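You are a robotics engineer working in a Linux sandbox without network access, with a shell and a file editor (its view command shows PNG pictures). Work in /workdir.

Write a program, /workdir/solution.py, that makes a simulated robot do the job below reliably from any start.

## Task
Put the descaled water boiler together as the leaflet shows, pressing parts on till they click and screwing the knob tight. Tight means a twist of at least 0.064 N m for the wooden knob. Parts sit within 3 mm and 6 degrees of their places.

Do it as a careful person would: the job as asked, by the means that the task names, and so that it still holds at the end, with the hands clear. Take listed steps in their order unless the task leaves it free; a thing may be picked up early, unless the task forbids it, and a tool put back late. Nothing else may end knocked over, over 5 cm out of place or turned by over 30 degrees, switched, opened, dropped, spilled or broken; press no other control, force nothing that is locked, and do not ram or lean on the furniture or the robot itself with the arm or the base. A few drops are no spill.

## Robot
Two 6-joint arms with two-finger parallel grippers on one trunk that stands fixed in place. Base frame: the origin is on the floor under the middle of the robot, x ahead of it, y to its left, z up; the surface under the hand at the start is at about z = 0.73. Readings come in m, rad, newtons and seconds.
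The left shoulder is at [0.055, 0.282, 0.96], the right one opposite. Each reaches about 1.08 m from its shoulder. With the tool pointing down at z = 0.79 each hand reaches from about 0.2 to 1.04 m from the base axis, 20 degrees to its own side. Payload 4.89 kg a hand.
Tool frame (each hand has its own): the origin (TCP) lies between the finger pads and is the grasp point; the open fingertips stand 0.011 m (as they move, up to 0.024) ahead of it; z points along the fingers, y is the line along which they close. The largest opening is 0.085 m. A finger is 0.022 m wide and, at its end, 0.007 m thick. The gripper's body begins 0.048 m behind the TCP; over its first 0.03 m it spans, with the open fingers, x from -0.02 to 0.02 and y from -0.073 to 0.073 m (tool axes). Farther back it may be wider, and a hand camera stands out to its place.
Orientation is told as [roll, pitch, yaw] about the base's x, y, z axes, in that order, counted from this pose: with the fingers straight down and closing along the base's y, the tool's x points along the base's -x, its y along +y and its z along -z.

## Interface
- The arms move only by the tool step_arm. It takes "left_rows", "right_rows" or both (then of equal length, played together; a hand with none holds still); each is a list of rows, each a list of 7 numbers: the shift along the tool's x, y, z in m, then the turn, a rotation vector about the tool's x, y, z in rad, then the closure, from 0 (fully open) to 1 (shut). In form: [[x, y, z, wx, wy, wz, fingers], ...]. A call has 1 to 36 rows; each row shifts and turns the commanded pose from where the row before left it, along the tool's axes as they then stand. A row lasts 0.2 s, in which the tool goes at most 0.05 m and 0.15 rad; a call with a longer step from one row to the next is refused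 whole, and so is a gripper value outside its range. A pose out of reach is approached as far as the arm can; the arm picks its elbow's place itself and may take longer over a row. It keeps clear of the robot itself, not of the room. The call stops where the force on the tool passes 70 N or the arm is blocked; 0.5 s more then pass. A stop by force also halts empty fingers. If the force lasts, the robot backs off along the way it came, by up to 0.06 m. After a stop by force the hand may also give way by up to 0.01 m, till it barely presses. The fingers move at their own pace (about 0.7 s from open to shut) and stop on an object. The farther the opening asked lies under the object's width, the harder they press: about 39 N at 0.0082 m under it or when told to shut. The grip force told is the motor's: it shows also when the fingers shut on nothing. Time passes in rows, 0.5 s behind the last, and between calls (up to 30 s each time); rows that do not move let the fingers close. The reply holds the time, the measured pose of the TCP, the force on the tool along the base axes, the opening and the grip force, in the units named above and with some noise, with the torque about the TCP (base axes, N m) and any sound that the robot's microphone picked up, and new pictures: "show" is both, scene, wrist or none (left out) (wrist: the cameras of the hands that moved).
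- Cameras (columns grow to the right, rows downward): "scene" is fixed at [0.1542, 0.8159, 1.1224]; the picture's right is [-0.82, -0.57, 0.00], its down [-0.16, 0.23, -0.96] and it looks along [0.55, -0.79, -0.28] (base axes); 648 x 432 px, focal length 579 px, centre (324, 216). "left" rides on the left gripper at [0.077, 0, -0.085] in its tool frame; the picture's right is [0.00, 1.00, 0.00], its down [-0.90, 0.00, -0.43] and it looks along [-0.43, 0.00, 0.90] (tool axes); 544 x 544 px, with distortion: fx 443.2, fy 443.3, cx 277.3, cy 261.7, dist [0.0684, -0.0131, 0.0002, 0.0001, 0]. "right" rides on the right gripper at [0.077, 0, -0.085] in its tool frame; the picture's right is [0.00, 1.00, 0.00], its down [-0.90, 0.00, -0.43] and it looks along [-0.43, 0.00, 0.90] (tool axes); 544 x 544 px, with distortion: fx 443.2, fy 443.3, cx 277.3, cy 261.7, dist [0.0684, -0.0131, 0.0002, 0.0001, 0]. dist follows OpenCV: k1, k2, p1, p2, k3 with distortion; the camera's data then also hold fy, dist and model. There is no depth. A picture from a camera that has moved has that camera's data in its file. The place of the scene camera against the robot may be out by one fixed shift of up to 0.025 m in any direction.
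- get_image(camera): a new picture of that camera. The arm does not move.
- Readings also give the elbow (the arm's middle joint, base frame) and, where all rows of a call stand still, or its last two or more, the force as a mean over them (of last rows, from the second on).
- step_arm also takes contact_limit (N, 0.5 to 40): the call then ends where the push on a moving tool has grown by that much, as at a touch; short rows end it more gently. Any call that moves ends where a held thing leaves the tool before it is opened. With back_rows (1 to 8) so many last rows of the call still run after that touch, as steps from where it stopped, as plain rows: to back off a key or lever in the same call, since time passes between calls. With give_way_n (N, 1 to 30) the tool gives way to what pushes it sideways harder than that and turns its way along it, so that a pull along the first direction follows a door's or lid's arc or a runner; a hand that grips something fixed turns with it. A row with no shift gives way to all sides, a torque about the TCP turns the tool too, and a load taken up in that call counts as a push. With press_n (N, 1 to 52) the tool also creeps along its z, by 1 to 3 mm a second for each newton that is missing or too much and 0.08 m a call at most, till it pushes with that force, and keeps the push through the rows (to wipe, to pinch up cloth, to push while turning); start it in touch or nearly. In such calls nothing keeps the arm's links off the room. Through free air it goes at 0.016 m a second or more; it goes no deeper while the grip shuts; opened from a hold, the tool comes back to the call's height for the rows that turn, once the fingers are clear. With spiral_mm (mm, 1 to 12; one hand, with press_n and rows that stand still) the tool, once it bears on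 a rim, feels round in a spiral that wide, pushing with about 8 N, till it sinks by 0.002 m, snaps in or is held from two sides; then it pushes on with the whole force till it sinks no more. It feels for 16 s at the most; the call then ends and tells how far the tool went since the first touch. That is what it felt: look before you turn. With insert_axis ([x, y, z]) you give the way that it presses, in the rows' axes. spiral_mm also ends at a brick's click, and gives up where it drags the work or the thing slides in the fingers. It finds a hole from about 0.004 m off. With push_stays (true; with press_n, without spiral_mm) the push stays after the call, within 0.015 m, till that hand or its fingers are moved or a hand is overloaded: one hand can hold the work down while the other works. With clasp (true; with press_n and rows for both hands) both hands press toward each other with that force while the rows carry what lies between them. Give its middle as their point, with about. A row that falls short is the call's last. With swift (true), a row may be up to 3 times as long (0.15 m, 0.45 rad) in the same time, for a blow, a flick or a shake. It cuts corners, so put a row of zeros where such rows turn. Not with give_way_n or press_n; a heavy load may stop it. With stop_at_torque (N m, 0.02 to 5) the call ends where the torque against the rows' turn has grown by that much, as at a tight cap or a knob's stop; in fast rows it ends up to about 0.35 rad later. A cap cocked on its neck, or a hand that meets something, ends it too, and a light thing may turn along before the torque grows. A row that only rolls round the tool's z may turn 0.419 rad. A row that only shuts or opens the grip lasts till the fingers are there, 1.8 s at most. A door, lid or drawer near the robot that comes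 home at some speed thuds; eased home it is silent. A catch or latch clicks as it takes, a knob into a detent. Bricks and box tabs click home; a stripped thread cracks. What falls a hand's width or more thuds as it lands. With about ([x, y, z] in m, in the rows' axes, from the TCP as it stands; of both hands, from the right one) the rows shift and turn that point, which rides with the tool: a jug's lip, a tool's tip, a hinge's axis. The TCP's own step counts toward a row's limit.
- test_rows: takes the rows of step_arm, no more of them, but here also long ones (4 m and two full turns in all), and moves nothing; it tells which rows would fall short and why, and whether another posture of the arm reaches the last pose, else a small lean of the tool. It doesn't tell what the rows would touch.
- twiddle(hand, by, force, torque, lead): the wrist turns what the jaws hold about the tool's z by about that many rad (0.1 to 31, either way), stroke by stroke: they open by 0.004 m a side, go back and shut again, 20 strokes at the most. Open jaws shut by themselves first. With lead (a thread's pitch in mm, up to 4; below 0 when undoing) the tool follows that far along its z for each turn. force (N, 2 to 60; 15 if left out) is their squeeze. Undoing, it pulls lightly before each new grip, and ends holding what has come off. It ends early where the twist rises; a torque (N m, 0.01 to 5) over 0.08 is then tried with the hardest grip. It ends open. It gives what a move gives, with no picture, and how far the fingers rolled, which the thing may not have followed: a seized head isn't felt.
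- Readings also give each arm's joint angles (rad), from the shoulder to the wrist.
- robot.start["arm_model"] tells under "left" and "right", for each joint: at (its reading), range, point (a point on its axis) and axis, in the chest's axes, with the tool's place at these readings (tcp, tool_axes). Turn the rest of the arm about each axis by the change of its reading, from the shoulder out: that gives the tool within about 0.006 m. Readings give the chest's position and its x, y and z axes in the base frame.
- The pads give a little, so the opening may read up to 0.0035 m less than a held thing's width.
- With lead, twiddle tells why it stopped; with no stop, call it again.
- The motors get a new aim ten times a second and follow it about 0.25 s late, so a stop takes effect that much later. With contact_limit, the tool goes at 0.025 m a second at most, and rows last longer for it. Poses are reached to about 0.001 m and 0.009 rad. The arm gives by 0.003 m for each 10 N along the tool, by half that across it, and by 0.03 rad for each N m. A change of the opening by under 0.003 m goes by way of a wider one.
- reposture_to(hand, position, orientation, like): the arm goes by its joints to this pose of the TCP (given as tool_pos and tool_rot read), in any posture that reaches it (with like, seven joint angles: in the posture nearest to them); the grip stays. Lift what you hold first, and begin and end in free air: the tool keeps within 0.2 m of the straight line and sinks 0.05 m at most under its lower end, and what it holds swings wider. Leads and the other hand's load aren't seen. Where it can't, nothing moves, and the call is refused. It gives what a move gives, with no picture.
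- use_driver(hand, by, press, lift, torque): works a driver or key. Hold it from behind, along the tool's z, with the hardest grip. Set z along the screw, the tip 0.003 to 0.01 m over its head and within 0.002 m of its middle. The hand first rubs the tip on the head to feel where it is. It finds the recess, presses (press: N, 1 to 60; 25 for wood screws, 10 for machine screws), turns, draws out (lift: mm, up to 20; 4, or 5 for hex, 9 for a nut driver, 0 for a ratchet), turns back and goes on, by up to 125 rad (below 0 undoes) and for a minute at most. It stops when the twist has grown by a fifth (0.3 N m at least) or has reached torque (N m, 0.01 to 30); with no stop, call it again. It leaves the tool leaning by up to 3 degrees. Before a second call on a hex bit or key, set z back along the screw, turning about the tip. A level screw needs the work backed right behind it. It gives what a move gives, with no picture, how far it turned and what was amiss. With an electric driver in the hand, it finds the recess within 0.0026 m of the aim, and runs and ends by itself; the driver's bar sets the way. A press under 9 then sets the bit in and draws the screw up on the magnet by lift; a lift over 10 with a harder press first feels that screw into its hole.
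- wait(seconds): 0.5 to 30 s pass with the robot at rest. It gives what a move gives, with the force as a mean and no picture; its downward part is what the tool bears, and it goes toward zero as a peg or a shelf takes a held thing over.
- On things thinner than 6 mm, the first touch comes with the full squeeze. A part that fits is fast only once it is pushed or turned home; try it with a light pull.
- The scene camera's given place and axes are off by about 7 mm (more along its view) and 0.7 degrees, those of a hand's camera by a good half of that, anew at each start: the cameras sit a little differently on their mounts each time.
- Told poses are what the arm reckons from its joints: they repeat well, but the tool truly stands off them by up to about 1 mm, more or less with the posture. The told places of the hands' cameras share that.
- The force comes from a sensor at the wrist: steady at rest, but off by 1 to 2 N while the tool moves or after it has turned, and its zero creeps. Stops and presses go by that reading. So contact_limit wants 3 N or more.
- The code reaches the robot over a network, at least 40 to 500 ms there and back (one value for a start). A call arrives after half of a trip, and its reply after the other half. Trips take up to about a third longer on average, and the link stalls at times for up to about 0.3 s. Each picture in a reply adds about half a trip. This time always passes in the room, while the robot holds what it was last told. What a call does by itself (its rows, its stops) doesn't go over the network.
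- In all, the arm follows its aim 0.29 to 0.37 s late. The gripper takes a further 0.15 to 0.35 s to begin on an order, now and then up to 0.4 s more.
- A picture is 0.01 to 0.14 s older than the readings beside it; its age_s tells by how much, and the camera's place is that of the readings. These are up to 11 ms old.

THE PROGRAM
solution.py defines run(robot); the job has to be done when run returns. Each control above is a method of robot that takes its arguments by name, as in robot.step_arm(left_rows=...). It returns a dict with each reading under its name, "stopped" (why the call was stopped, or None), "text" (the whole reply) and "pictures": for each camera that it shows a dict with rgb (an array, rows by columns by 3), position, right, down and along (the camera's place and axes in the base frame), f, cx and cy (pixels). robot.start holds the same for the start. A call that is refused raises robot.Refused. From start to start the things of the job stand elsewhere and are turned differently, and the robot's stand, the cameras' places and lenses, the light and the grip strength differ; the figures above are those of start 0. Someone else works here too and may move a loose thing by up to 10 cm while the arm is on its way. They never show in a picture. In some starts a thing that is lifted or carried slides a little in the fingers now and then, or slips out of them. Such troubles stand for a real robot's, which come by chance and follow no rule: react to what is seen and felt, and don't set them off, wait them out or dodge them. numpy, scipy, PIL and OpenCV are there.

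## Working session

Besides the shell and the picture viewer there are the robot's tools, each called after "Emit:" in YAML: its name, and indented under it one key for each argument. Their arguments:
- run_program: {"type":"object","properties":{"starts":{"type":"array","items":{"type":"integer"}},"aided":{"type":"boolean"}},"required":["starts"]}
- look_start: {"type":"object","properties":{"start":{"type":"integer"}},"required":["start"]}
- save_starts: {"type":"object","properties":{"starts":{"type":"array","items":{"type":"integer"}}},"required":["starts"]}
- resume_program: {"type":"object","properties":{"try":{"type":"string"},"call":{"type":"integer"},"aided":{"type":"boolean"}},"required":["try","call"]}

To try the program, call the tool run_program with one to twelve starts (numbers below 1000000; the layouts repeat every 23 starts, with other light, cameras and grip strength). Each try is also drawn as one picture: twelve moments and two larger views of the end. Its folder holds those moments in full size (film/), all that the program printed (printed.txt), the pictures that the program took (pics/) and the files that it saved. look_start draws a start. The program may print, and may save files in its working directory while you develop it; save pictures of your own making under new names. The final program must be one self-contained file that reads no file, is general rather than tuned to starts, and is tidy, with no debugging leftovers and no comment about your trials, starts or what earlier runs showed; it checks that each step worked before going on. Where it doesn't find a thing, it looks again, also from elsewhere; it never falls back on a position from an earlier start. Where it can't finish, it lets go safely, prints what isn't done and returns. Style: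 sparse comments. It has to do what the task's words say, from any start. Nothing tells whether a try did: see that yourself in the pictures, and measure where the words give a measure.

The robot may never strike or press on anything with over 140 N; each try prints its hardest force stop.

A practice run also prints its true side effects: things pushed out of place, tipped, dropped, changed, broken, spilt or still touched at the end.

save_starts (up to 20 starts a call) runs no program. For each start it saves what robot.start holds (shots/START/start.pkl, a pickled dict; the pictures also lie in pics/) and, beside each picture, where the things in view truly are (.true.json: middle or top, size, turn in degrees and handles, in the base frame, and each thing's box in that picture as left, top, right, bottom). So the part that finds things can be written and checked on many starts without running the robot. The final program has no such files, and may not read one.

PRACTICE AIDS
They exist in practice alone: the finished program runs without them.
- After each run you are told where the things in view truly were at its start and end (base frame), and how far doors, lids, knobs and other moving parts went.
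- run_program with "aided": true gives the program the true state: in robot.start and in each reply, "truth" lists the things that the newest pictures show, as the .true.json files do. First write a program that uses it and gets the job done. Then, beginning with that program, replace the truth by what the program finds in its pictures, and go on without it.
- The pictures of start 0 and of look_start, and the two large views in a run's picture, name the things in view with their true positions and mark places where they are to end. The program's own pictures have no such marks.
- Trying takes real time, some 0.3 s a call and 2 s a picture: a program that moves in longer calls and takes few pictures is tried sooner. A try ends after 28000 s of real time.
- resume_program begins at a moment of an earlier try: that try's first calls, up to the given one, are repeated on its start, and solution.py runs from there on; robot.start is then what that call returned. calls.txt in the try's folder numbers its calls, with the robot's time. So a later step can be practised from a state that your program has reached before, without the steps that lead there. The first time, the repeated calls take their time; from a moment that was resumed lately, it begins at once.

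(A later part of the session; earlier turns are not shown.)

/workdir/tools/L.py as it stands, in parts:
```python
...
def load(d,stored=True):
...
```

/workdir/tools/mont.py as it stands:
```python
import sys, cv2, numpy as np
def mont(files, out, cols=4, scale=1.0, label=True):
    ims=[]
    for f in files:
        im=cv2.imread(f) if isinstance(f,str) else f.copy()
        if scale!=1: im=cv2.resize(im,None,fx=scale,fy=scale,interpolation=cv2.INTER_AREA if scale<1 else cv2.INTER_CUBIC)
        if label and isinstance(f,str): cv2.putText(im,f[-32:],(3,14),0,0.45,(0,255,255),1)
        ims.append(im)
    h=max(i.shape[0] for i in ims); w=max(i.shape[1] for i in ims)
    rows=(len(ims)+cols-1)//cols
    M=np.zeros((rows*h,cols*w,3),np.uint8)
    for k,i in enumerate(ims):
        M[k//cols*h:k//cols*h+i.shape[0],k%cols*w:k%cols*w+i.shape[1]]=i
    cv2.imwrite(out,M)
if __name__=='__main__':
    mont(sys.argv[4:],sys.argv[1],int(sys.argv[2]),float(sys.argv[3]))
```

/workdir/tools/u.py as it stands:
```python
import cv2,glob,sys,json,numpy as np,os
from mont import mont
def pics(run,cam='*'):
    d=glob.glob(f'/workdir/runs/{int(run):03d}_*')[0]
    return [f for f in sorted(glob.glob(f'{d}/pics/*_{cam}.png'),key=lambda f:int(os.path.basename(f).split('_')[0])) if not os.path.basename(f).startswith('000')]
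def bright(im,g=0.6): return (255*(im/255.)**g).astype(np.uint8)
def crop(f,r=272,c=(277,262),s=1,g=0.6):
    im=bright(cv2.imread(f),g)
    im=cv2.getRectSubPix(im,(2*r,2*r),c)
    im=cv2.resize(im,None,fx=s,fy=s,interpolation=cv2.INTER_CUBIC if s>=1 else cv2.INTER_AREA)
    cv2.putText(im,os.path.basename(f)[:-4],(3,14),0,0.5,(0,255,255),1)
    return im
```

```bash
cd /workdir && awk '$1>=114 && $1<=146' runs/011_start1/log.txt | cut -c1-190; echo; awk '$1>=233 && $1<=256' runs/011_start1/log.txt | cut -c1-190; echo; grep -v " spot " runs/011_start3/log.txt | grep -v "  mv" | grep -n "probe\|push\|TROUBLE\|sits" | cut -c1-150 | head -60
```

```text
114    mv l 2 4 [0.6581 0.0818 0.9081] err [ 0.1 -0.1 -0.3] 7 F [-0. -0.  0.] gap 36.1  
114 in hand 24 0.61 [ 0.1  0.  -0.1] [ 0.  0. -0.] TRUTH [0.6 1.  1.8] tilt 0.3/1
114 body 24 0.68 [-0.3 -0. ] -0.2
115    mv l 1  [0.6581 0.0819 0.9068] err [0.2 0.  0.1] 4 F [-0. -0.  0.] gap 36.1  
119    mv l 17 3 [0.6582 0.0824 0.8947] err [0.3 0.5 1. ] 4 F [ 0. -0. -0.] gap 36.1  
119 probe 0 0 over 36.5 low 35.4 [0.3 0.5] 
121    mv l 1  [0.6582 0.0823 0.8947] err [0.2 0.2 0.6] 7 F [-0.  0. -1.] gap 44.9  
122    mv l 3  [0.6596 0.1071 0.9192] err [-0.2  0.3  0.1] 4 F [ 0. -0. -1.] gap 44.9  
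128    mv l 25  [0.6567 0.0676 0.9533] err [-0.2 -0.3  0.2] 6 F [ 0. -2.  3.] gap 44.9  
128 body 25 0.66 [ 0.2 -0.3] -0.1
128 sits 25 0.61 [0.1 0.  0.4]
130    mv l 1  [0.6566 0.0676 0.9533] err [-0.2 -0.2  0.1] 3 F [ 0. -2.  3.] gap 0.0  
134    mv l 2 4 [0.657  0.0676 0.8877] err [-0.1 -0.   0.6] 6 F [-0. -0.  0.] gap 0.0  
136    mv l 10 10 [0.6573 0.0676 0.8822] err [ 0.2 -0.   6.1] 3 F [-0.  0.  1.] gap 0.0 row 10 (left hand): the force on the tool changed by as much as  
136 push 10 0.1 
139    mv l 12 22 [0.6573 0.0676 0.8822] err [ 0.1 -0.  13.3] 2 F [-0.  0.  2.] gap 0.0 row 11 (left hand): the force on the tool changed by as much as  
139 push 22 0.1 
144    mv l 20 38 [0.6575 0.0675 0.8822] err [ 0.3 -0.1 22.9] 2 F [-1.  1.  3.] gap 0.0 row 18 (left hand): the force on the tool changed by as much as  
144 push 38 0.1 
144    mv l 1  [0.6572 0.0676 0.9209] err [-0.1  0.  -1.3] 4 F [ 0.  0. -0.] gap 0.0  
144 TROUBLE the scale filter did not go home
146    mv l 1  [0.6573 0.0676 0.9214] err [ 0.   0.  -0.3] 3 F [ 0. -0. -0.] gap 9.9  

233    mv l 11  [0.6537 0.0042 0.9944] err [0.5 0.8 0.4] 5 F [ 0.  0. -0.] gap 13.1  
233 in hand 41 0.68 [-0. -0.  0.] [ 0. -0. -0.] TRUTH [1.2 1.3 1. ] tilt 0.2/0
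233 body 41 0.62 [0.7 0.2] -0.1
238    mv l 4 4 [0.6539 0.0042 0.8795] err [0.1 0.5 0.4] 3 F [ 0. -0.  0.] gap 13.1  
238 in hand 42 0.54 [-0.2  0.1  0. ] [-0.1 -0.3 -0. ] TRUTH [0.8 1.2 1. ] tilt 0.3/0
238 body 42 0.37 [-0.1 -0.2] 0.0
238 BODY LOST
240    mv l 1  [0.654  0.0043 0.8774] err [ 0.3  0.6 -0.2] 6 F [ 0.  0. -0.] gap 13.1  
244    mv l 19 3 [0.6538 0.0037 0.8663] err [0.1 0.  3.2] 2 F [0. 0. 1.] gap 13.1 row 17 (left hand): the force on the tool changed by as much as  
244 probe 0 0 over 4.2 low 1.0 [0.1 0. ] 
246    mv l 9 10 [0.6538 0.0037 0.8663] err [ 0.  -0.  10.2] 1 F [-0.  0.  1.] gap 13.1 row 6 (left hand): the force on the tool changed by as much as w 
246 push 10 4.2 
248    mv l 15 22 [0.654  0.0033 0.8662] err [ 0.2 -0.4 17.3] 7 F [-1.  1.  2.] gap 12.9 row 11 (left hand): the force on the tool changed by as much as  
248 push 22 4.1 
253    mv l 23 38 [0.6542 0.0032 0.866 ] err [ 0.3 -0.3 26.7] 15 F [-2.  1.  3.] gap 12.9 row 18 (left hand): the force on the tool changed by as much as  
253 push 38 3.9 
254    mv l 1  [0.6542 0.0039 0.866 ] err [0.2 0.5 0. ] 8 F [1. 2. 3.] gap 21.6  
255    mv l 3  [0.654  0.004  0.9004] err [-0.1 -0.  -0.6] 7 F [ 0. -0. -0.] gap 22.1  
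255 TROUBLE the steam tube did not go home

18:144 probe 0 0 over 37.0 low 35.6 [-0.1  0.6] 
20:149 sits 29 0.68 [0.1 0.1 0.5]
21:158 push 10 -0.2 
22:160 push 22 -0.2 
23:164 push 38 0.3 
24:166 TROUBLE the scale filter did not go home
26:186 TROUBLE the scale filter is not to be found
27:254 TROUBLE the scale filter is not to be found
36:313 probe 0 0 over 8.3 low 1.0 [-0.4  0.5] 
37:316 push 10 3.5 
38:318 push 22 3.5 
39:322 push 38 3.5 
40:326 TROUBLE the steam tube did not go home
44:359 TROUBLE the steam tube is not to be found
48:394 TROUBLE the steam tube is not to be found
54:448 TROUBLE the steam tube is not to be found
69:516 probe 0 0 over 17.9 low 1.0 [0.  0.2] 
70:519 probe 0.9 0.0 over 18.8 low 1.0 [0.6 0.6] 
71:521 probe 0.9 1.0 over 18.5 low 1.0 [0.4 0.3] 
72:524 probe 0.9 2.1 over 18.7 low 1.0 [-0.2  0.9] 
73:527 probe 0.9 3.1 over 15.7 low 1.0 [-1.1  0.2] 
74:531 probe 0.9 4.2 over 15.7 low 1.0 [-0.5 -0.7] 
75:534 probe 0.9 5.2 over 15.5 low 1.0 [-0.2 -0.5] 
76:536 probe 1.8 0.0 over 19.0 low 1.0 [1.4 0.3] 
77:539 probe 1.8 0.6 over 19.6 low 1.0 [1.2 1.1] 
78:541 probe 1.8 1.3 over 19.1 low 1.0 [0.8 1.4] 
79:544 probe 1.8 1.9 over 19.3 low 1.0 [-0.3  1.7] 
80:546 probe 1.8 2.5 over 19.4 low 1.0 [-1.2  1.4] 
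81:548 probe 1.8 3.1 over 19.3 low 1.0 [-1.9  0.2] 
82:551 probe 1.8 3.8 over 17.5 low 1.0 [-1.2 -1. ] 
83:554 probe 1.8 4.4 over 19.3 low 1.0 [-0.6 -2.1] 
84:556 probe 1.8 5.0 over 17.8 low 1.0 [ 0.5 -1.7] 
85:559 probe 1.8 5.7 over 17.6 low 1.0 [ 0.7 -0.6] 
86:559 TROUBLE the handle does not go in
89:581 TROUBLE the handle is not to be found
92:604 TROUBLE the handle is not to be found
102:654 probe 0 0 over 0.4 low 1.4 [-0.3 -0.3] 
104:661 sits 117 0.11 [ 0.  -0.   0.7]
105:667 push 10 -6.2 
106:669 push 22 -12.9 
107:672 push 38 -23.2 
108:672 TROUBLE the switch cover did not go home
114:721 TROUBLE there is no way to take the switch cover
119:732 TROUBLE there is no way to take the switch cover
124:742 TROUBLE there is no way to take the switch cover
133:782 probe 0 0 over 0.8 low 1.0 [ 0.1 -0.2] 
135:787 sits 131 0.58 [-0.  -0.1 -0.9]
136:793 push 10 -5.5 
137:795 push 22 -14.2 
138:797 push 38 -15.2 
139:798 TROUBLE the lamp lens did not go home
141:822 TROUBLE the lamp lens is not to be found
142:929 TROUBLE the lamp lens is not to be found
143:1036 TROUBLE the lamp lens is not to be found
152:1107 probe 0 0 over 1.3 low 1.0 [-0.2 -0.1] 
153:1109 push 10 1.2 
154:1112 push 22 -0.1 snap
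163:1142 probe 0 0 over 7.2 low 1.0 [-0.4  0.2] 
```

```bash
cd /workdir && cat runs/011_start1/printed.txt | tail -40 | cut -c1-300; ls runs/; ls runs/011_start1 | grep -v "^v"
```

```text
the scale filter did not go home
the scale filter is not to be found
the scale filter is not to be found
the scale filter is not to be found
the steam tube did not go home
the steam tube has moved
the steam tube is not to be found
the steam tube is not to be found
the handle met something on its way
the handle does not go in
the handle is not to be found
the switch cover did not go home
the switch cover is not to be found
the switch cover is not to be found
the switch cover is not to be found
the lamp lens did not go home
there is no way to take the lamp lens
there is no way to take the lamp lens
there is no way to take the lamp lens
the lid does not go in
the lid is not to be found
the lid is not to be found
the lid is not to be found
fitted 1 pics 215 cpu 429
003_start0
004_start0
005_start0
006_start1
006_start2
006_start3
006_start4
006_start5
006_start6
007_start0
008_start0
009_start1
010_start1
011_start0
011_start1
011_start3
calls.txt
film
film.png
kept.pk
log.txt
pics
printed.txt
solution.py
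```

```bash
cd /workdir && cat dev/e6.py | head -80; cat runs/009_start1/log.txt | cut -c1-220 | tail -60
```

```text
def run(robot):
    L, R = hands = [Hand(robot, s) for s in ('left', 'right')]
    for h in hands: calibrate([h.look(robot.start['pictures'][h.side])], None, (30, 20, 12, 8, 5, 3, 2))
    t = truths(robot)
    boards = [(S, pose([*t[nm]['centre'][:2], TABLE], rot(Z * (t[nm]['yaw'] + 90) * DEG))) for nm, S in zip(('boiler lid board', 'boiler handle board'), BOARDS)]
    done = []; cal = set()
    for h, kind in ((L, FILTER), (L, TUBE), (R, HANDLE), (R, COVER), (R, LENS), (L, LID), (L, KNOB)):
        print('=====', kind.name)
        park(hands[h is L], [])
        B = see_body(h, truths(robot)['water boiler body'], [], h not in cal); cal.add(h)
        things = boards + [(BULK, B)] + [(k.shape, B @ k.seat) for k in done]
        if kind is FILTER:
            things.append((TUBE.shape, pose([*t['steam tube']['centre'][:2], BOARD_TOP])))
        goal, say = offer(robot, h, kind, B, things)
        if kind is FILTER:
            h.move(shifted(h.T, 0.002 * Z)); h.fingers(0.046); rep(h); h.move(h.T @ pose((0, 0, -0.05))); h.look(); print(truths(robot).get(NM[kind]))
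            h.fingers(0)
            P = B @ pose([-0.034, 0, 0.1276 + finger_tip(0)], DOWN)
            if not h.arm.reaches(P): P = P @ pose(R=rot(Z * np.pi))
            go(h, shifted(P, 0.045 * Z), [])
            def say(tag): rep(h, f'{tag} over {(h.T[2, 3] - P[2, 3]) / MM:.1f}')
            h.move(shifted(P, -0.01 * Z), contact_limit=4, step=0.002); say('touch')
            shove(robot, h, kind, say); h.move(shifted(h.T, 0.06 * Z))
        elif kind is KNOB:
            for i in range(3):
                h.read(robot.twiddle(hand=h.side, by=20, lead=0.8, force=30, torque=0.15)); say('twiddle'); print(h.reply['text'][-500:])
                print(truths(robot).get(NM[kind]))
            h.move(shifted(h.T, 0.06 * Z))
        else:
            shove(robot, h, kind, say); letgo(h)
        done.append(kind)cat: runs/009_start1/log.txt: No such file or directory
```

```bash
cd /workdir && sed -n 1,12p runs/011_start1/calls.txt | cut -c1-250; grep -rn "snap\|click" runs/*/log.txt runs/*/printed.txt runs/*/calls.txt | cut -c1-220 | head -20; python3 -c "
import json,glob
for f in sorted(glob.glob('shots/1/pics/*.true.json'))[:3]:
    d=json.load(open(f))
    for t in (d if isinstance(d,list) else d['things']): print({k:v for k,v in t.items() if k!='box'})
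    print()
" | cut -c1-330
```

```text
1 2.0 s step_arm
2 2.1 s get_image
3 2.3 s get_image
4 4.4 s step_arm
5 4.5 s get_image
6 4.7 s get_image
7 6.5 s step_arm
8 6.7 s get_image
9 6.8 s get_image
10 8.7 s step_arm
11 8.8 s get_image
12 9.0 s get_image
runs/011_start1/log.txt:1033:1400 twiddle [ -0.7285  -0.486  202.1692] the grip shut on nothing 2.443 snap, thud, thud, thud
runs/011_start3/log.txt:744:1112    mv l 13 22 [0.7391 0.1157 0.9064] err [ 0.2 -0.1 13.1] 2 F [-2.  0.  1.] gap 27.6 row 13 (left hand): the force on the tool changed by as much as  snap
runs/011_start3/log.txt:745:1112 push 22 -0.1 snap
runs/009_start1/printed.txt:38:touch over 1.2 side [0.8 3.1] [0.6457 0.0142 0.863 ] F [-0.4 -0.5 -0.1] M [-0.11  0.01  0.02] gap 0.0129 {'stopped': "stopped in row 18 (left hand): the force on the tool changed by as much
runs/009_start1/printed.txt:142:push over -0.2 side [-0.1 -0.3] [0.655  0.021  0.9065] F [-1.9  1.2 14.5] M [ 0.07 -0.02  0.01] gap 0.0271 {'heard': 'snap', 'stops so far': '9, the hardest at 87 N'}
{'name': 'water boiler body', 'centre': [0.654, 0.031, 0.8], 'size': [0.161, 0.128, 0.14], 'yaw': -94.0, 'tilt': 0, 'foot_top_z': [0.73, 0.87]}
{'name': 'scale filter', 'centre': [0.6, 0.22, 0.742], 'size': [0.022, 0.036, 0.066], 'yaw': 104.0, 'tilt': 69, 'foot_top_z': [0.72, 0.764]}
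{'name': 'steam tube', 'centre': [0.533, 0.206, 0.789], 'size': [0.014, 0.014, 0.103], 'yaw': -89.0, 'tilt': 0, 'foot_top_z': [0.738, 0.841]}
{'name': 'water boiler handle', 'centre': [0.587, -0.19, 0.75], 'size': [0.078, 0.024, 0.127], 'yaw': -89.0, 'tilt': 90, 'foot_top_z': [0.738, 0.762]}
{'name': 'switch cover', 'centre': [0.477, -0.376, 0.747], 'size': [0.027, 0.017, 0.019], 'yaw': 77.0, 'tilt': 0, 'foot_top_z': [0.738, 0.757]}
{'name': 'lamp lens', 'centre': [0.692, -0.214, 0.748], 'size': [0.014, 0.014, 0.02], 'yaw': -58.0, 'tilt': 0, 'foot_top_z': [0.738, 0.758]}
{'name': 'water boiler lid', 'centre': [0.701, 0.371, 0.756], 'size': [0.108, 0.108, 0.037], 'yaw': -99.0, 'tilt': 0, 'foot_top_z': [0.738, 0.775]}
{'name': 'wooden knob', 'centre': [0.569, 0.352, 0.749], 'size': [0.03, 0.03, 0.023], 'yaw': 146.0, 'tilt': 0, 'foot_top_z': [0.738, 0.761]}
{'name': 'boiler lid board', 'centre': [0.602, 0.297, 0.744], 'size': [0.29, 0.27, 0.028], 'yaw': -89.0, 'tilt': 0, 'foot_top_z': [0.73, 0.758]}
{'name': 'boiler handle board', 'centre': [0.604, -0.242, 0.738], 'size': [0.29, 0.27, 0.016], 'yaw': -89.0, 'tilt': 0, 'foot_top_z': [0.73, 0.746]}
{'name': 'cup', 'centre': [0.864, -0.117, 0.767], 'size': [0.122, 0.092, 0.064], 'yaw': -86.0, 'tilt': 0, 'foot_top_z': [0.735, 0.8]}
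{'name': 'saucer', 'centre': [0.863, -0.1, 0.741], 'size': [0.146, 0.146, 0.022], 'yaw': -90.0, 'tilt': 0, 'foot_top_z': [0.73, 0.752]}

{'name': 'water boiler body', 'centre': [0.654, 0.031, 0.8], 'size': [0.161, 0.128, 0.14], 'yaw': -94.0, 'tilt': 0, 'foot_top_z': [0.73, 0.87]}
{'name': 'scale filter', 'centre': [0.6, 0.22, 0.742], 'size': [0.022, 0.036, 0.066], 'yaw': 104.0, 'tilt': 69, 'foot_top_z': [0.72, 0.764]}
{'name': 'steam tube', 'centre': [0.533, 0.206, 0.789], 'size': [0.014, 0.014, 0.103], 'yaw': -89.0, 'tilt': 0, 'foot_top_z': [0.738, 0.841]}
{'name': 'water boiler handle', 'centre': [0.587, -0.19, 0.75], 'size': [0.078, 0.024, 0.127], 'yaw': -89.0, 'tilt': 90, 'foot_top_z': [0.738, 0.762]}
{'name': 'switch cover', 'centre': [0.477, -0.376, 0.747], 'size': [0.027, 0.017, 0.019], 'yaw': 77.0, 'tilt': 0, 'foot_top_z': [0.738, 0.757]}
{'name': 'lamp lens', 'centre': [0.692, -0.214, 0.748], 'size': [0.014, 0.014, 0.02], 'yaw': -58.0, 'tilt': 0, 'foot_top_z': [0.738, 0.758]}
{'name': 'water boiler lid', 'centre': [0.701, 0.371, 0.756], 'size': [0.108, 0.108, 0.037], 'yaw': -99.0, 'tilt': 0, 'foot_top_z': [0.738, 0.775]}
{'name': 'wooden knob', 'centre': [0.569, 0.352, 0.749], 'size': [0.03, 0.03, 0.023], 'yaw': 146.0, 'tilt': 0, 'foot_top_z': [0.738, 0.761]}
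{'name': 'boiler lid board', 'centre': [0.602, 0.297, 0.744], 'size': [0.29, 0.27, 0.028], 'yaw': -89.0, 'tilt': 0, 'foot_top_z': [0.73, 0.758]}
{'name': 'boiler handle board', 'centre': [0.604, -0.242, 0.738], 'size': [0.29, 0.27, 0.016], 'yaw': -89.0, 'tilt': 0, 'foot_top_z': [0.73, 0.746]}
{'name': 'cup', 'centre': [0.864, -0.117, 0.767], 'size': [0.122, 0.092, 0.064], 'yaw': -86.0, 'tilt': 0, 'foot_top_z': [0.735, 0.8]}
{'name': 'saucer', 'centre': [0.863, -0.1, 0.741], 'size': [0.146, 0.146, 0.022], 'yaw': -90.0, 'tilt': 0, 'foot_top_z': [0.73, 0.752]}

{'name': 'water boiler body', 'centre': [0.654, 0.031, 0.8], 'size': [0.161, 0.128, 0.14], 'yaw': -94.0, 'tilt': 0, 'foot_top_z': [0.73, 0.87]}
{'name': 'scale filter', 'centre': [0.6, 0.22, 0.742], 'size': [0.022, 0.036, 0.066], 'yaw': 104.0, 'tilt': 69, 'foot_top_z': [0.72, 0.764]}
{'name': 'steam tube', 'centre': [0.533, 0.206, 0.789], 'size': [0.014, 0.014, 0.103], 'yaw': -89.0, 'tilt': 0, 'foot_top_z': [0.738, 0.841]}
{'name': 'water boiler handle', 'centre': [0.587, -0.19, 0.75], 'size': [0.078, 0.024, 0.127], 'yaw': -89.0, 'tilt': 90, 'foot_top_z': [0.738, 0.762]}
{'name': 'switch cover', 'centre': [0.477, -0.376, 0.747], 'size': [0.027, 0.017, 0.019], 'yaw': 77.0, 'tilt': 0, 'foot_top_z': [0.738, 0.757]}
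{'name': 'lamp lens', 'centre': [0.692, -0.214, 0.748], 'size': [0.014, 0.014, 0.02], 'yaw': -58.0, 'tilt': 0, 'foot_top_z': [0.738, 0.758]}
{'name': 'water boiler lid', 'centre': [0.701, 0.371, 0.756], 'size': [0.108, 0.108, 0.037], 'yaw': -99.0, 'tilt': 0, 'foot_top_z': [0.738, 0.775]}
{'name': 'wooden knob', 'centre': [0.569, 0.352, 0.749], 'size': [0.03, 0.03, 0.023], 'yaw': 146.0, 'tilt': 0, 'foot_top_z': [0.738, 0.761]}
{'name': 'boiler lid board', 'centre': [0.602, 0.297, 0.744], 'size': [0.29, 0.27, 0.028], 'yaw': -89.0, 'tilt': 0, 'foot_top_z': [0.73, 0.758]}
{'name': 'boiler handle board', 'centre': [0.604, -0.242, 0.738], 'size': [0.29, 0.27, 0.016], 'yaw': -89.0, 'tilt': 0, 'foot_top_z': [0.73, 0.746]}
{'name': 'cup', 'centre': [0.864, -0.117, 0.767], 'size': [0.122, 0.092, 0.064], 'yaw': -86.0, 'tilt': 0, 'foot_top_z': [0.735, 0.8]}
{'name': 'saucer', 'centre': [0.863, -0.1, 0.741], 'size': [0.146, 0.146, 0.022], 'yaw': -90.0, 'tilt': 0, 'foot_top_z': [0.73, 0.752]}
```

```bash
cd /workdir && sed -n 1,75p runs/009_start1/printed.txt | cut -c1-420; sed -n 1,200p dev/lib1.py | grep -n "def shove" -A14
```

```text
===== scale filter
body [0.6551 0.0338 0.7302] -93.91480811695105 0.7118616952213861
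scale filter support 0.7942266463165922 [0.0007 0.0016 0.0006] cost 1.020930660592148 [-0.0051  0.      0.0698] [ 0.5    0.    -0.866]
hover 0.7192231767772195
down [0.5933 0.2509 0.7881] F [0.  0.2 0.4] M [-0.04 -0.02  0.02] gap 0.0232 {'stopped': "stopped in row 1 (left hand): the force on the tool changed by as much as was asked; the commanded pose now lies on the row's line, as far along as the tool got", 'stopped in row 1 (left hand)': "the force on the tool changed by as much as was asked; the commanded pose now lies on the row's line, as far along as the tool got"}
shut [0.5965 0.2537 0.7851] F [-0.9  0.1  6. ] M [-0.08  0.02 -0.02] gap 0.0 {'stops so far': '2, the hardest at 83 N'}
up [0.5963 0.2536 0.8035] F [-0.6  0.5 -0.2] M [-0.09 -0.06  0.05] gap 0.0 {'stopped': 'stopped in row 4 (left hand): the held thing left the tool; the commanded pose is now the measured one', 'stops so far': '2, the hardest at 83 N', 'stopped in row 4 (left hand)': 'the held thing left the tool; the commanded pose is now the measured one'}
inhand [ 0.4443 -0.129   1.6025] [ 0.0139 -2.8255  0.096 ] 0.14626890534821832
body now [-0.0997 -0.2445  0.    ] [0.0037 0.0025 0.3253] 0.6067399743065318
free over 50.9 side [0.8 0.5] [0.659  0.0782 0.915 ] F [ 1.5 -2.5  3.6] M [ 0.49  0.12 -0.55] gap 0.0 {'stops so far': '2, the hardest at 83 N'}
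touch over 18.8 side [0.1 0.1] [0.6583 0.0778 0.8829] F [-0.5 -1.1  0.1] M [ 0.03 -0.04  0.03] gap 0.0 {'stopped': "stopped in row 25 (left hand): the force on the tool changed by as much as was asked; the commanded pose now lies on the row's line, as far along as the tool got", 'stops so far': '2, the hardest at 83 N', 'stopped in row 25 (left hand)': "the force on the tool changed by as much as was asked; the comma
 [0.658  0.0787 0.8862] F [-1.9 -1.4  2.4] M [ 0.   -0.06 -0.05] gap 0.046 {'stops so far': '2, the hardest at 83 N'}
{'name': 'scale filter', 'centre': [0.614, 0.212, 0.742], 'size': [0.022, 0.036, 0.066], 'yaw': 101.0, 'tilt': 69, 'foot_top_z': [0.72, 0.764]}
touch over -10.8 [0.657  0.0676 0.8713] F [-0.1 -0.5  0.2] M [0.06 0.   0.  ] gap 0.0 {'stops so far': '2, the hardest at 83 N'}
push over -12.9 [0.6569 0.0678 0.8692] F [-0.1 -0.1  0.2] M [ 0.02 -0.01  0.  ] gap 0.0 {'stops so far': '2, the hardest at 83 N'}
push over -13.8 [0.6571 0.0677 0.8683] F [ 0.4 -0.3  0.2] M [ 0.02  0.05 -0.01] gap 0.0 {'stops so far': '2, the hardest at 83 N'}
push over -15.8 [0.657  0.0678 0.8663] F [ 0.  -0.2  0. ] M [ 0.03 -0.01  0.01] gap 0.0 {'stops so far': '2, the hardest at 83 N'}
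push over -17.0 [0.6569 0.0676 0.8651] F [ 0.  -0.5  0. ] M [ 0.09  0.   -0.01] gap 0.0 {'stops so far': '2, the hardest at 83 N'}
push over -18.6 [0.6578 0.0671 0.8635] F [-0.2 -0.2  0.1] M [0.03 0.   0.01] gap 0.0 {'stops so far': '2, the hardest at 83 N'}
push over -19.7 [0.6577 0.0671 0.8624] F [ 0.1 -0.6  0.1] M [0.08 0.02 0.  ] gap 0.0 {'stops so far': '2, the hardest at 83 N'}
push over -21.7 [0.6578 0.0673 0.8604] F [ 0.1 -0.1 -0.2] M [0.01 0.03 0.  ] gap 0.0 {'stops so far': '2, the hardest at 83 N'}
push over -22.5 [0.6577 0.0671 0.8596] F [ 0.4 -0.2  0.2] M [0.04 0.06 0.  ] gap 0.0 {'stops so far': '2, the hardest at 83 N'}
push over -24.7 [0.6576 0.0673 0.8574] F [-0.2  0.  -0.2] M [ 0.01 -0.04  0.  ] gap 0.0 {'stops so far': '2, the hardest at 83 N'}
push over -25.6 [0.6577 0.0672 0.8565] F [-0.1 -0.1 -0.1] M [ 0.01 -0.02  0.01] gap 0.0 {'stops so far': '2, the hardest at 83 N'}
push over -27.6 [0.6577 0.0673 0.8545] F [-0.3 -0.4 -0.2] M [ 0.06 -0.04 -0.01] gap 0.0 {'stops so far': '2, the hardest at 83 N'}
push over -28.7 [0.6579 0.0673 0.8534] F [-0.3  0.  -0.5] M [ 0.   -0.05  0.  ] gap 0.0 {'stops so far': '2, the hardest at 83 N'}
{'name': 'scale filter', 'centre': [0.614, 0.212, 0.742], 'size': [0.022, 0.036, 0.066], 'yaw': 101.0, 'tilt': 69, 'foot_top_z': [0.72, 0.764]}
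===== steam tube
body [0.6509 0.0403 0.7298] -101.32939115013015 0.6761620275617313
steam tube support 0.8186904261099214 [0.0003 0.0008 0.0009] cost 0.09827160190960132 [0.    0.    0.109] [ 0.  0. -1.]
hover 0.8074558515845403
down [0.5342 0.2056 0.8474] F [-0.3  0.3 -0.2] M [-0.03 -0.04 -0.02] gap 0.0223 {'stops so far': '2, the hardest at 83 N'}
shut [0.5341 0.2067 0.8479] F [-0.1  0.  -0.1] M [ 0.01 -0.03 -0.02] gap 0.0131 {'stops so far': '2, the hardest at 83 N'}
up [0.5338 0.2071 0.9082] F [ 0.1 -0.3 -0.7] M [0.06 0.01 0.  ] gap 0.0131 {'stops so far': '2, the hardest at 83 N'}
inhand [0.3163 0.0238 0.953 ] [ 0.4525  0.6781 -0.006 ] 0.5786638862255802
body now [-0.153   0.085   0.0032] [ 0.0044 -0.0007  0.1518] 0.6743879047589142
free over 21.9 side [1.5 3.4] [0.6464 0.0145 0.8837] F [ 0.   0.3 -0.6] M [-0.03  0.    0.05] gap 0.0131 {'stops so far': '2, the hardest at 83 N'}
touch over 1.2 side [0.8 3.1] [0.6457 0.0142 0.863 ] F [-0.4 -0.5 -0.1] M [-0.11  0.01  0.02] gap 0.0129 {'stopped': "stopped in row 18 (left hand): the force on the tool changed by as much as was asked; the commanded pose now lies on the row's line, as far along as the tool got", 'heard': 'snap', 'stops so far': '2, the hardest at 83 N', 'stopped in row 18 (left hand)': "the force on the tool changed by as much as w
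push over 1.2 side [0.8 3. ] [0.6457 0.0141 0.863 ] F [-1.9 -1.6  2.7] M [-0.1   0.02  0.02] gap 0.0129 {'stops so far': '2, the hardest at 83 N'}
push over 1.2 side [0.9 3. ] [0.6458 0.0141 0.863 ] F [-3.  -1.4  6.5] M [-0.13  0.04  0.01] gap 0.0129 {'stops so far': '2, the hardest at 83 N'}
push over 1.2 side [0.9 3. ] [0.6458 0.0141 0.863 ] F [-3.7 -1.1  8.7] M [-0.14  0.03  0.01] gap 0.0129 {'stops so far': '2, the hardest at 83 N'}
push over 1.2 side [0.9 3. ] [0.6458 0.0141 0.863 ] F [-4.6 -0.6 12.7] M [-0.13  0.07 -0.01] gap 0.0129 {'stops so far': '2, the hardest at 83 N'}
push over 1.2 side [1. 3.] [0.6459 0.0141 0.863 ] F [-5.  -0.3 14.6] M [-0.13  0.08  0.  ] gap 0.0129 {'stops so far': '2, the hardest at 83 N'}
push over 1.2 side [1.1 3. ] [0.646  0.0141 0.863 ] F [-5.8  0.1 19.2] M [-0.11  0.11 -0.01] gap 0.0129 {'stops so far': '2, the hardest at 83 N'}
push over 1.2 side [1.1 3. ] [0.646  0.0141 0.863 ] F [-6.2  0.4 21.2] M [-0.12  0.14  0.01] gap 0.0129 {'stops so far': '2, the hardest at 83 N'}
push over 1.1 side [1.  3.1] [0.6459 0.0142 0.8629] F [-4.7 -0.6 24.7] M [-0.13  0.12  0.  ] gap 0.0129 {'stops so far': '2, the hardest at 83 N'}
push over 0.7 side [1.3 3. ] [0.6462 0.0141 0.8625] F [-6.6  0.2 26.2] M [-0.1   0.09 -0.01] gap 0.0129 {'stops so far': '2, the hardest at 83 N'}
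{'name': 'steam tube', 'centre': [0.646, 0.011, 0.805], 'size': [0.014, 0.014, 0.103], 'yaw': -49.0, 'tilt': 2, 'foot_top_z': [0.753, 0.857]}
eased [0.6459 0.0144 0.8625] F [-2.9 -2.1  6.3] M [-0.13 -0.1   0.  ] gap 0.0129 {'stops so far': '2, the hardest at 83 N'}
===== handle
body [0.6542 0.0358 0.7299] -105.52237694320652 0.6714820233397358
handle support 0.5578967974545769 [ 0.0008 -0.0006 -0.0009] cost 2.044456992085678 [ 0.1282 -0.0137  0.0943] [-0.0212  0.7071 -0.7068]
hover 0.46183917464319635
down [ 0.6056 -0.2169  0.7635] F [-0.8 -0.2  0.4] M [ 0.01 -0.12  0.  ] gap 0.0281 {'stops so far': '2, the hardest at 83 N'}
shut [ 0.6063 -0.2181  0.7628] F [-0.6  0.1  3.1] M [ 0.03 -0.05  0.02] gap 0.0196 {'stops so far': '2, the hardest at 83 N'}
up [ 0.6059 -0.2193  0.8224] F [-0.6  0.2 -0.9] M [-0.01 -0.04  0.01] gap 0.0196 {'stops so far': '2, the hardest at 83 N'}
inhand [ 0.3849  0.0359 -1.437 ] [-0.0451 -0.7017 -0.1154] 0.2891372194926485
body now [0.6356 0.5761 0.    ] [-0.      0.     -0.5132] 0.21261062166722633
free over 63.7 side [ 1.9 -2.8] [ 0.6092 -0.087   0.8865] F [-5.9  1.   5.6] M [ 0.03 -0.55  0.03] gap 0.0271 {'stops so far': '9, the hardest at 87 N'}
touch over 65.1 side [ 1.8 -2. ] [ 0.6091 -0.0862  0.8879] F [-1.   1.4  4.5] M [0.28 0.03 0.11] gap 0.0265 {'stopped': "stopped in row 3 (right hand): the force on the tool changed by as much as was asked; the commanded pose now lies on the row's line, as far along as the tool got", 'stops so far': '9, the hardest at 87 N', 'stopped in row 3 (right hand)': "the force on the tool changed by as much as was asked; the 
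push over 65.4 side [ 1.8 -3. ] [ 0.6091 -0.0872  0.8882] F [-1.2  0.6  8.5] M [ 0.4  -0.06  0.1 ] gap 0.0265 {'stops so far': '9, the hardest at 87 N'}
push over 65.4 side [ 2.  -2.6] [ 0.6093 -0.0868  0.8882] F [-2.2  0.3 10.3] M [ 0.47 -0.13  0.15] gap 0.0265 {'stops so far': '9, the hardest at 87 N'}
push over 65.1 side [ 1.8 -3. ] [ 0.6091 -0.0872  0.8879] F [-1.7  0.1 12. ] M [ 0.51 -0.1   0.11] gap 0.0265 {'stops so far': '9, the hardest at 87 N'}
push over 64.9 side [ 1.9 -2.6] [ 0.6092 -0.0868  0.8877] F [-2.8 -1.2 16.2] M [ 0.66 -0.16  0.18] gap 0.0265 {'stops so far': '9, the hardest at 87 N'}
push over 64.6 side [ 1.8 -3.4] [ 0.6091 -0.0876  0.8874] F [-2.4 -1.8 18.4] M [ 0.73 -0.21  0.17] gap 0.0265 {'stops so far': '9, the hardest at 87 N'}
push over 64.5 side [ 1.8 -3.2] [ 0.6091 -0.0874  0.8873] F [-2.7 -2.1 20.7] M [ 0.71 -0.24  0.12] gap 0.0265 {'stops so far': '9, the hardest at 87 N'}
push over 64.3 side [ 1.7 -3.2] [ 0.609  -0.0874  0.8871] F [-3.1 -3.1 22.9] M [ 0.79 -0.28  0.17] gap 0.0265 {'stops so far': '9, the hardest at 87 N'}
push over 63.5 side [ 1.6 -3.4] [ 0.6089 -0.0876  0.8863] F [-4.1 -4.4 26.2] M [ 0.8  -0.4   0.14] gap 0.0265 {'stops so far': '9, the hardest at 87 N'}
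push over 62.6 side [ 1.6 -4.1] [ 0.6089 -0.0883  0.8854] F [-4.  -5.2 28.1] M [ 0.78 -0.38  0.07] gap 0.0269 {'stops so far': '9, the hardest at 87 N'}
push over 62.3 side [ 1.7 -4.2] [ 0.609  -0.0884  0.8851] F [-4.5 -6.3 29.4] M [ 0.77 -0.35  0.12] gap 0.0269 {'stops so far': '9, the hardest at 87 N'}
push over 61.5 side [ 1.8 -4.9] [ 0.6091 -0.0891  0.8843] F [-5.3 -7.2 31.7] M [ 0.74 -0.36  0.06] gap 0.0271 {'stops so far': '9, the hardest at 87 N'}
{'name': 'water boiler handle', 'centre': [0.626, -0.07, 0.895], 'size': [0.078, 0.024, 0.127], 'yaw': -105.0, 'tilt': 6, 'foot_top_z': [0.827, 0.962]}
eased [ 0.6096 -0.0877  0.8856] F [-1.4 -2.2 13.6] M [ 0.33 -0.28  0.02] gap 0.0271 {'stops so far': '9, the hardest at 87 N'}
===== switch cover
body [0.6527 0.0352 0.7294] -104.25431088372613 0.3835000478291005
70:def shove(robot, h, kind, say, n=12, limit=25):
71-    f0 = h.force[2]
72-    for i in range(n):
73-        h.move(shifted(h.T, -0.0015 * Z), still=2); say('push')
74-        if h.force[2] - f0 > limit: break
75-    h.look(); print(truths(robot).get(NM[kind]))
76-def letgo(h):
77-    h.move(shifted(h.T, 0.01 * Z), step=0.004, still=3); rep(h, 'eased')
78-    h.fingers(h.gap + 0.012); h.move(h.T @ pose((0, 0, -0.06))); h.look()
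```

View /workdir/start0/pics/000_scene.png

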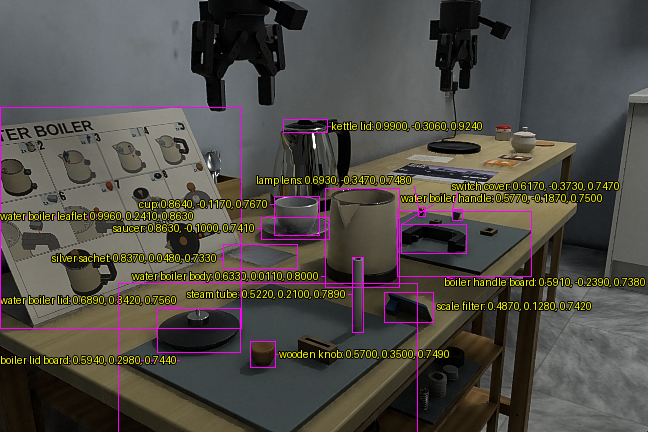

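```bash
cd /workdir/tools && cat > tr.py <<'E'
import sys,glob,pickle
d=sorted(glob.glob(f'/workdir/runs/{int(sys.argv[1]):03d}_start{sys.argv[2]}'))[0]
last={}
for f in sorted(glob.glob(d+'/v*.pkl')):
    p=pickle.load(open(f,'rb'))
    for t in p['truth'] or []:
        if any(a in t['name'] for a in sys.argv[3:]):
            s=str({k:v for k,v in t.items() if k not in('box','size','name') and 'box' not in k})
            if last.get(t['name'])!=s: print(f[-7:-4],t['name'],s)
            last[t['name']]=s
E
python3 tr.py 11 1 filter tube body | head -30; echo; python3 tr.py 11 3 filter tube body | head -30; cd ..; awk '$1>=221 && $1<=232' runs/011_start1/log.txt | cut -c1-150;  awk '$1>=290 && $1<=327' runs/011_start3/log.txt | cut -c1-150
```

```text
002 water boiler body {'centre': [0.654, 0.031, 0.8], 'yaw': -94.0, 'tilt': 0, 'foot_top_z': [0.73, 0.87]}
002 scale filter {'centre': [0.6, 0.22, 0.742], 'yaw': 104.0, 'tilt': 69, 'foot_top_z': [0.72, 0.764]}
002 steam tube {'centre': [0.533, 0.206, 0.789], 'yaw': -89.0, 'tilt': 0, 'foot_top_z': [0.738, 0.841]}
023 scale filter {'centre': [0.657, 0.062, 0.915], 'yaw': -94.0, 'tilt': 1, 'foot_top_z': [0.882, 0.949]}
024 scale filter {'centre': [0.656, 0.063, 0.873], 'yaw': -94.0, 'tilt': 1, 'foot_top_z': [0.839, 0.906]}
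025 scale filter {'centre': [0.656, 0.064, 0.825], 'yaw': -93.0, 'tilt': 1, 'foot_top_z': [0.792, 0.858]}
041 steam tube {'centre': [0.652, 0.003, 0.936], 'yaw': -108.0, 'tilt': 0, 'foot_top_z': [0.885, 0.988]}
042 steam tube {'centre': [0.653, 0.003, 0.821], 'yaw': -108.0, 'tilt': 0, 'foot_top_z': [0.77, 0.873]}
043 water boiler body {'centre': [0.659, 0.026, 0.8], 'yaw': -100.0, 'tilt': 0, 'foot_top_z': [0.73, 0.87]}
043 scale filter {'centre': [0.665, 0.058, 0.825], 'yaw': -100.0, 'tilt': 1, 'foot_top_z': [0.792, 0.858]}
043 steam tube {'centre': [0.654, -0.002, 0.806], 'yaw': -106.0, 'tilt': 0, 'foot_top_z': [0.755, 0.858]}
081 water boiler body {'centre': [0.659, 0.029, 0.8], 'yaw': -101.0, 'tilt': 0, 'foot_top_z': [0.73, 0.87]}
081 scale filter {'centre': [0.665, 0.06, 0.825], 'yaw': -101.0, 'tilt': 1, 'foot_top_z': [0.792, 0.858]}
081 steam tube {'centre': [0.653, 0.0, 0.806], 'yaw': -107.0, 'tilt': 0, 'foot_top_z': [0.755, 0.858]}

002 water boiler body {'centre': [0.738, 0.115, 0.8], 'yaw': -111.0, 'tilt': 0, 'foot_top_z': [0.73, 0.87]}
002 scale filter {'centre': [0.638, 0.252, 0.739], 'yaw': 52.0, 'tilt': 61, 'foot_top_z': [0.714, 0.765]}
002 steam tube {'centre': [0.66, 0.314, 0.789], 'yaw': -99.0, 'tilt': 0, 'foot_top_z': [0.738, 0.841]}
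023 scale filter {'centre': [0.776, 0.489, 0.754], 'yaw': 119.0, 'tilt': 65, 'foot_top_z': [0.73, 0.778]}
024 scale filter {'centre': [0.777, 0.487, 0.742], 'yaw': 120.0, 'tilt': 69, 'foot_top_z': [0.72, 0.764]}
027 scale filter {'centre': [0.75, 0.145, 0.917], 'yaw': -110.0, 'tilt': 1, 'foot_top_z': [0.883, 0.95]}
028 scale filter {'centre': [0.75, 0.144, 0.873], 'yaw': -110.0, 'tilt': 0, 'foot_top_z': [0.84, 0.906]}
029 scale filter {'centre': [0.749, 0.145, 0.825], 'yaw': -111.0, 'tilt': 0, 'foot_top_z': [0.792, 0.858]}
071 steam tube {'centre': [0.729, 0.089, 0.935], 'yaw': -105.0, 'tilt': 0, 'foot_top_z': [0.884, 0.987]}
072 steam tube {'centre': [0.729, 0.088, 0.821], 'yaw': -105.0, 'tilt': 0, 'foot_top_z': [0.769, 0.872]}
073 water boiler body {'centre': [0.738, 0.114, 0.8], 'yaw': -111.0, 'tilt': 0, 'foot_top_z': [0.73, 0.87]}
073 scale filter {'centre': [0.749, 0.145, 0.825], 'yaw': -111.0, 'tilt': 1, 'foot_top_z': [0.792, 0.858]}
073 steam tube {'centre': [0.728, 0.088, 0.806], 'yaw': -103.0, 'tilt': 0, 'foot_top_z': [0.755, 0.858]}
104 water boiler body {'centre': [0.739, 0.114, 0.8], 'yaw': -110.0, 'tilt': 0, 'foot_top_z': [0.73, 0.87]}
104 scale filter {'centre': [0.749, 0.144, 0.825], 'yaw': -110.0, 'tilt': 1, 'foot_top_z': [0.792, 0.858]}
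104 steam tube {'centre': [0.729, 0.087, 0.806], 'yaw': -102.0, 'tilt': 0, 'foot_top_z': [0.755, 0.858]}
199 scale filter {'centre': [0.75, 0.144, 0.825], 'yaw': -110.0, 'tilt': 1, 'foot_top_z': [0.792, 0.858]}
221    mv l 17  [0.534  0.2074 0.9001] err [-0.1  0.1 -0.2] 4 F [-1.  1. -2.] gap 85.1  
221 close steam tube 38 [(0.67, 1.0), (0.33, 0.1), (0.32, -0.1), (0.18, -0.0), (0.17, 0.0)] 0.96 [0.5339 0.2075 0.7386] 0.0 TRUTH [0.8 1.4 1.1] tilt 0
221 direct steam tube 0.1
221 plan ('left', array([  0.,   0., 109.]), array([ 0.,  0., -1.]), array([ 0.,  0., -1.]), array([-0.97,  0.26, -0.  ]))
224    mv l 4  [0.5338 0.2071 0.8779] err [ 0.  -0.3  0.3] 1 F [-0.  0. -1.] gap 22.8  
224 hover 40 0.78 [-0.2 -0.3]
226    mv l 2 5 [0.5341 0.2072 0.8476] err [ 0.5  0.1 -0. ] 2 F [0. 0. 0.] gap 22.8  
228    mv l 1  [0.5341 0.2072 0.8475] err [ 0.3  0.  -0.1] 1 F [0. 0. 0.] gap 13.1  
230    mv l 3  [0.5335 0.2074 0.883 ] err [-0.4  0.2  0.4] 1 F [-0. -0. -0.] gap 13.1  
294    mv l 21  [0.6593 0.3136 0.8783] err [-0.4 -0.3  0.9] 9 F [-1.  1. -1.] gap 22.7  
294 hover 70 0.7 [-0.2 -0. ]
296    mv l 2 5 [0.6592 0.314  0.8479] err [-0.3  0.1  0.5] 4 F [ 0.  1. -0.] gap 22.7  
298    mv l 1  [0.6591 0.314  0.8479] err [-0.3  0.1  0.3] 2 F [0. 1. 0.] gap 13.6  
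299    mv l 3  [0.659  0.3141 0.8824] err [-0.3  0.1 -0.3] 3 F [-1.  0. -1.] gap 13.6  
303    mv l 11  [0.7286 0.0898 0.9938] err [ 0.8  1.3 -0.6] 2 F [ 0.  0. -0.] gap 13.6  
303 in hand 71 0.58 [-0.1  0.   0. ] [ 0.3 -0.1  0. ] TRUTH [0.  0.5 0.8] tilt 0.3/0
303 body 71 0.63 [ 0.2 -0.4] -0.1
309    mv l 4 4 [0.7282 0.0884 0.879 ] err [ 0.4  0.4 -0.4] 5 F [-0. -0. -0.] gap 13.6  
309 in hand 72 0.48 [0.  0.3 0.1] [-0.   0.2 -0. ] TRUTH [-0.4  0.4 -0.2] tilt 0.3/0
309 body 72 0.54 [0.  0.1] -0.1
310    mv l 1  [0.7282 0.0882 0.8782] err [0.5 0.3 0.2] 4 F [-1.  0. -0.] gap 13.6  
313    mv l 19 3 [0.7273 0.0884 0.8708] err [-0.4  0.5  7.3] 3 F [ 0.  0. -0.] gap 13.6 row 13 (left hand): the force on the tool changed by as much a
313 probe 0 0 over 8.3 low 1.0 [-0.4  0.5] 
316    mv l 12 10 [0.7278 0.0885 0.866 ] err [0.2 0.4 9.5] 2 F [0. 0. 2.] gap 13.6 row 10 (left hand): the force on the tool changed by as much as  
316 push 10 3.5 
318    mv l 14 22 [0.7279 0.0884 0.866 ] err [ 0.2  0.1 16.7] 6 F [-0.  1.  1.] gap 13.6 row 11 (left hand): the force on the tool changed by as much 
318 push 22 3.5 
322    mv l 22 38 [0.7281 0.0882 0.866 ] err [ 0.3 -0.1 26.3] 4 F [-0.  1.  3.] gap 13.6 row 17 (left hand): the force on the tool changed by as much 
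322 push 38 3.5 
324    mv l 1  [0.7285 0.0888 0.866 ] err [0.6 0.5 0. ] 4 F [1. 2. 4.] gap 22.0  
326    mv l 3  [0.7281 0.0873 0.9003] err [ 0.  -1.3 -0.7] 4 F [ 0. -0. -1.] gap 22.4  
326 TROUBLE the steam tube did not go home
327    mv l 1  [0.7282 0.0874 0.9002] err [ 0.1 -0.7 -0.5] 2 F [-0. -0. -1.] gap 31.1  
```

```bash
cd /workdir/tools && cat vw.py; python3 vw.py 3 0.8 ../runs/011_start1/v042.pkl ../runs/011_start3/v072.pkl ../runs/011_start1/v025.pkl ../runs/011_start1/v069.pkl ../runs/011_start1/v079.pkl ../runs/011_start1/v080.pkl
```

```text
import pickle,glob,cv2,numpy as np,sys
from mont import mont
from u import bright
def img(f):
    d=pickle.load(open(f,'rb')); im=cv2.imdecode(d['pic']['rgb'],1)[...,::-1].copy(); im=bright(im,0.7); cv2.putText(im,f[-22:-4],(3,18),0,0.7,(0,255,255),2); return im
if __name__=='__main__':
    mont([img(f) for f in sys.argv[3:]],'/workdir/v/a.png',int(sys.argv[1]),float(sys.argv[2]))
```

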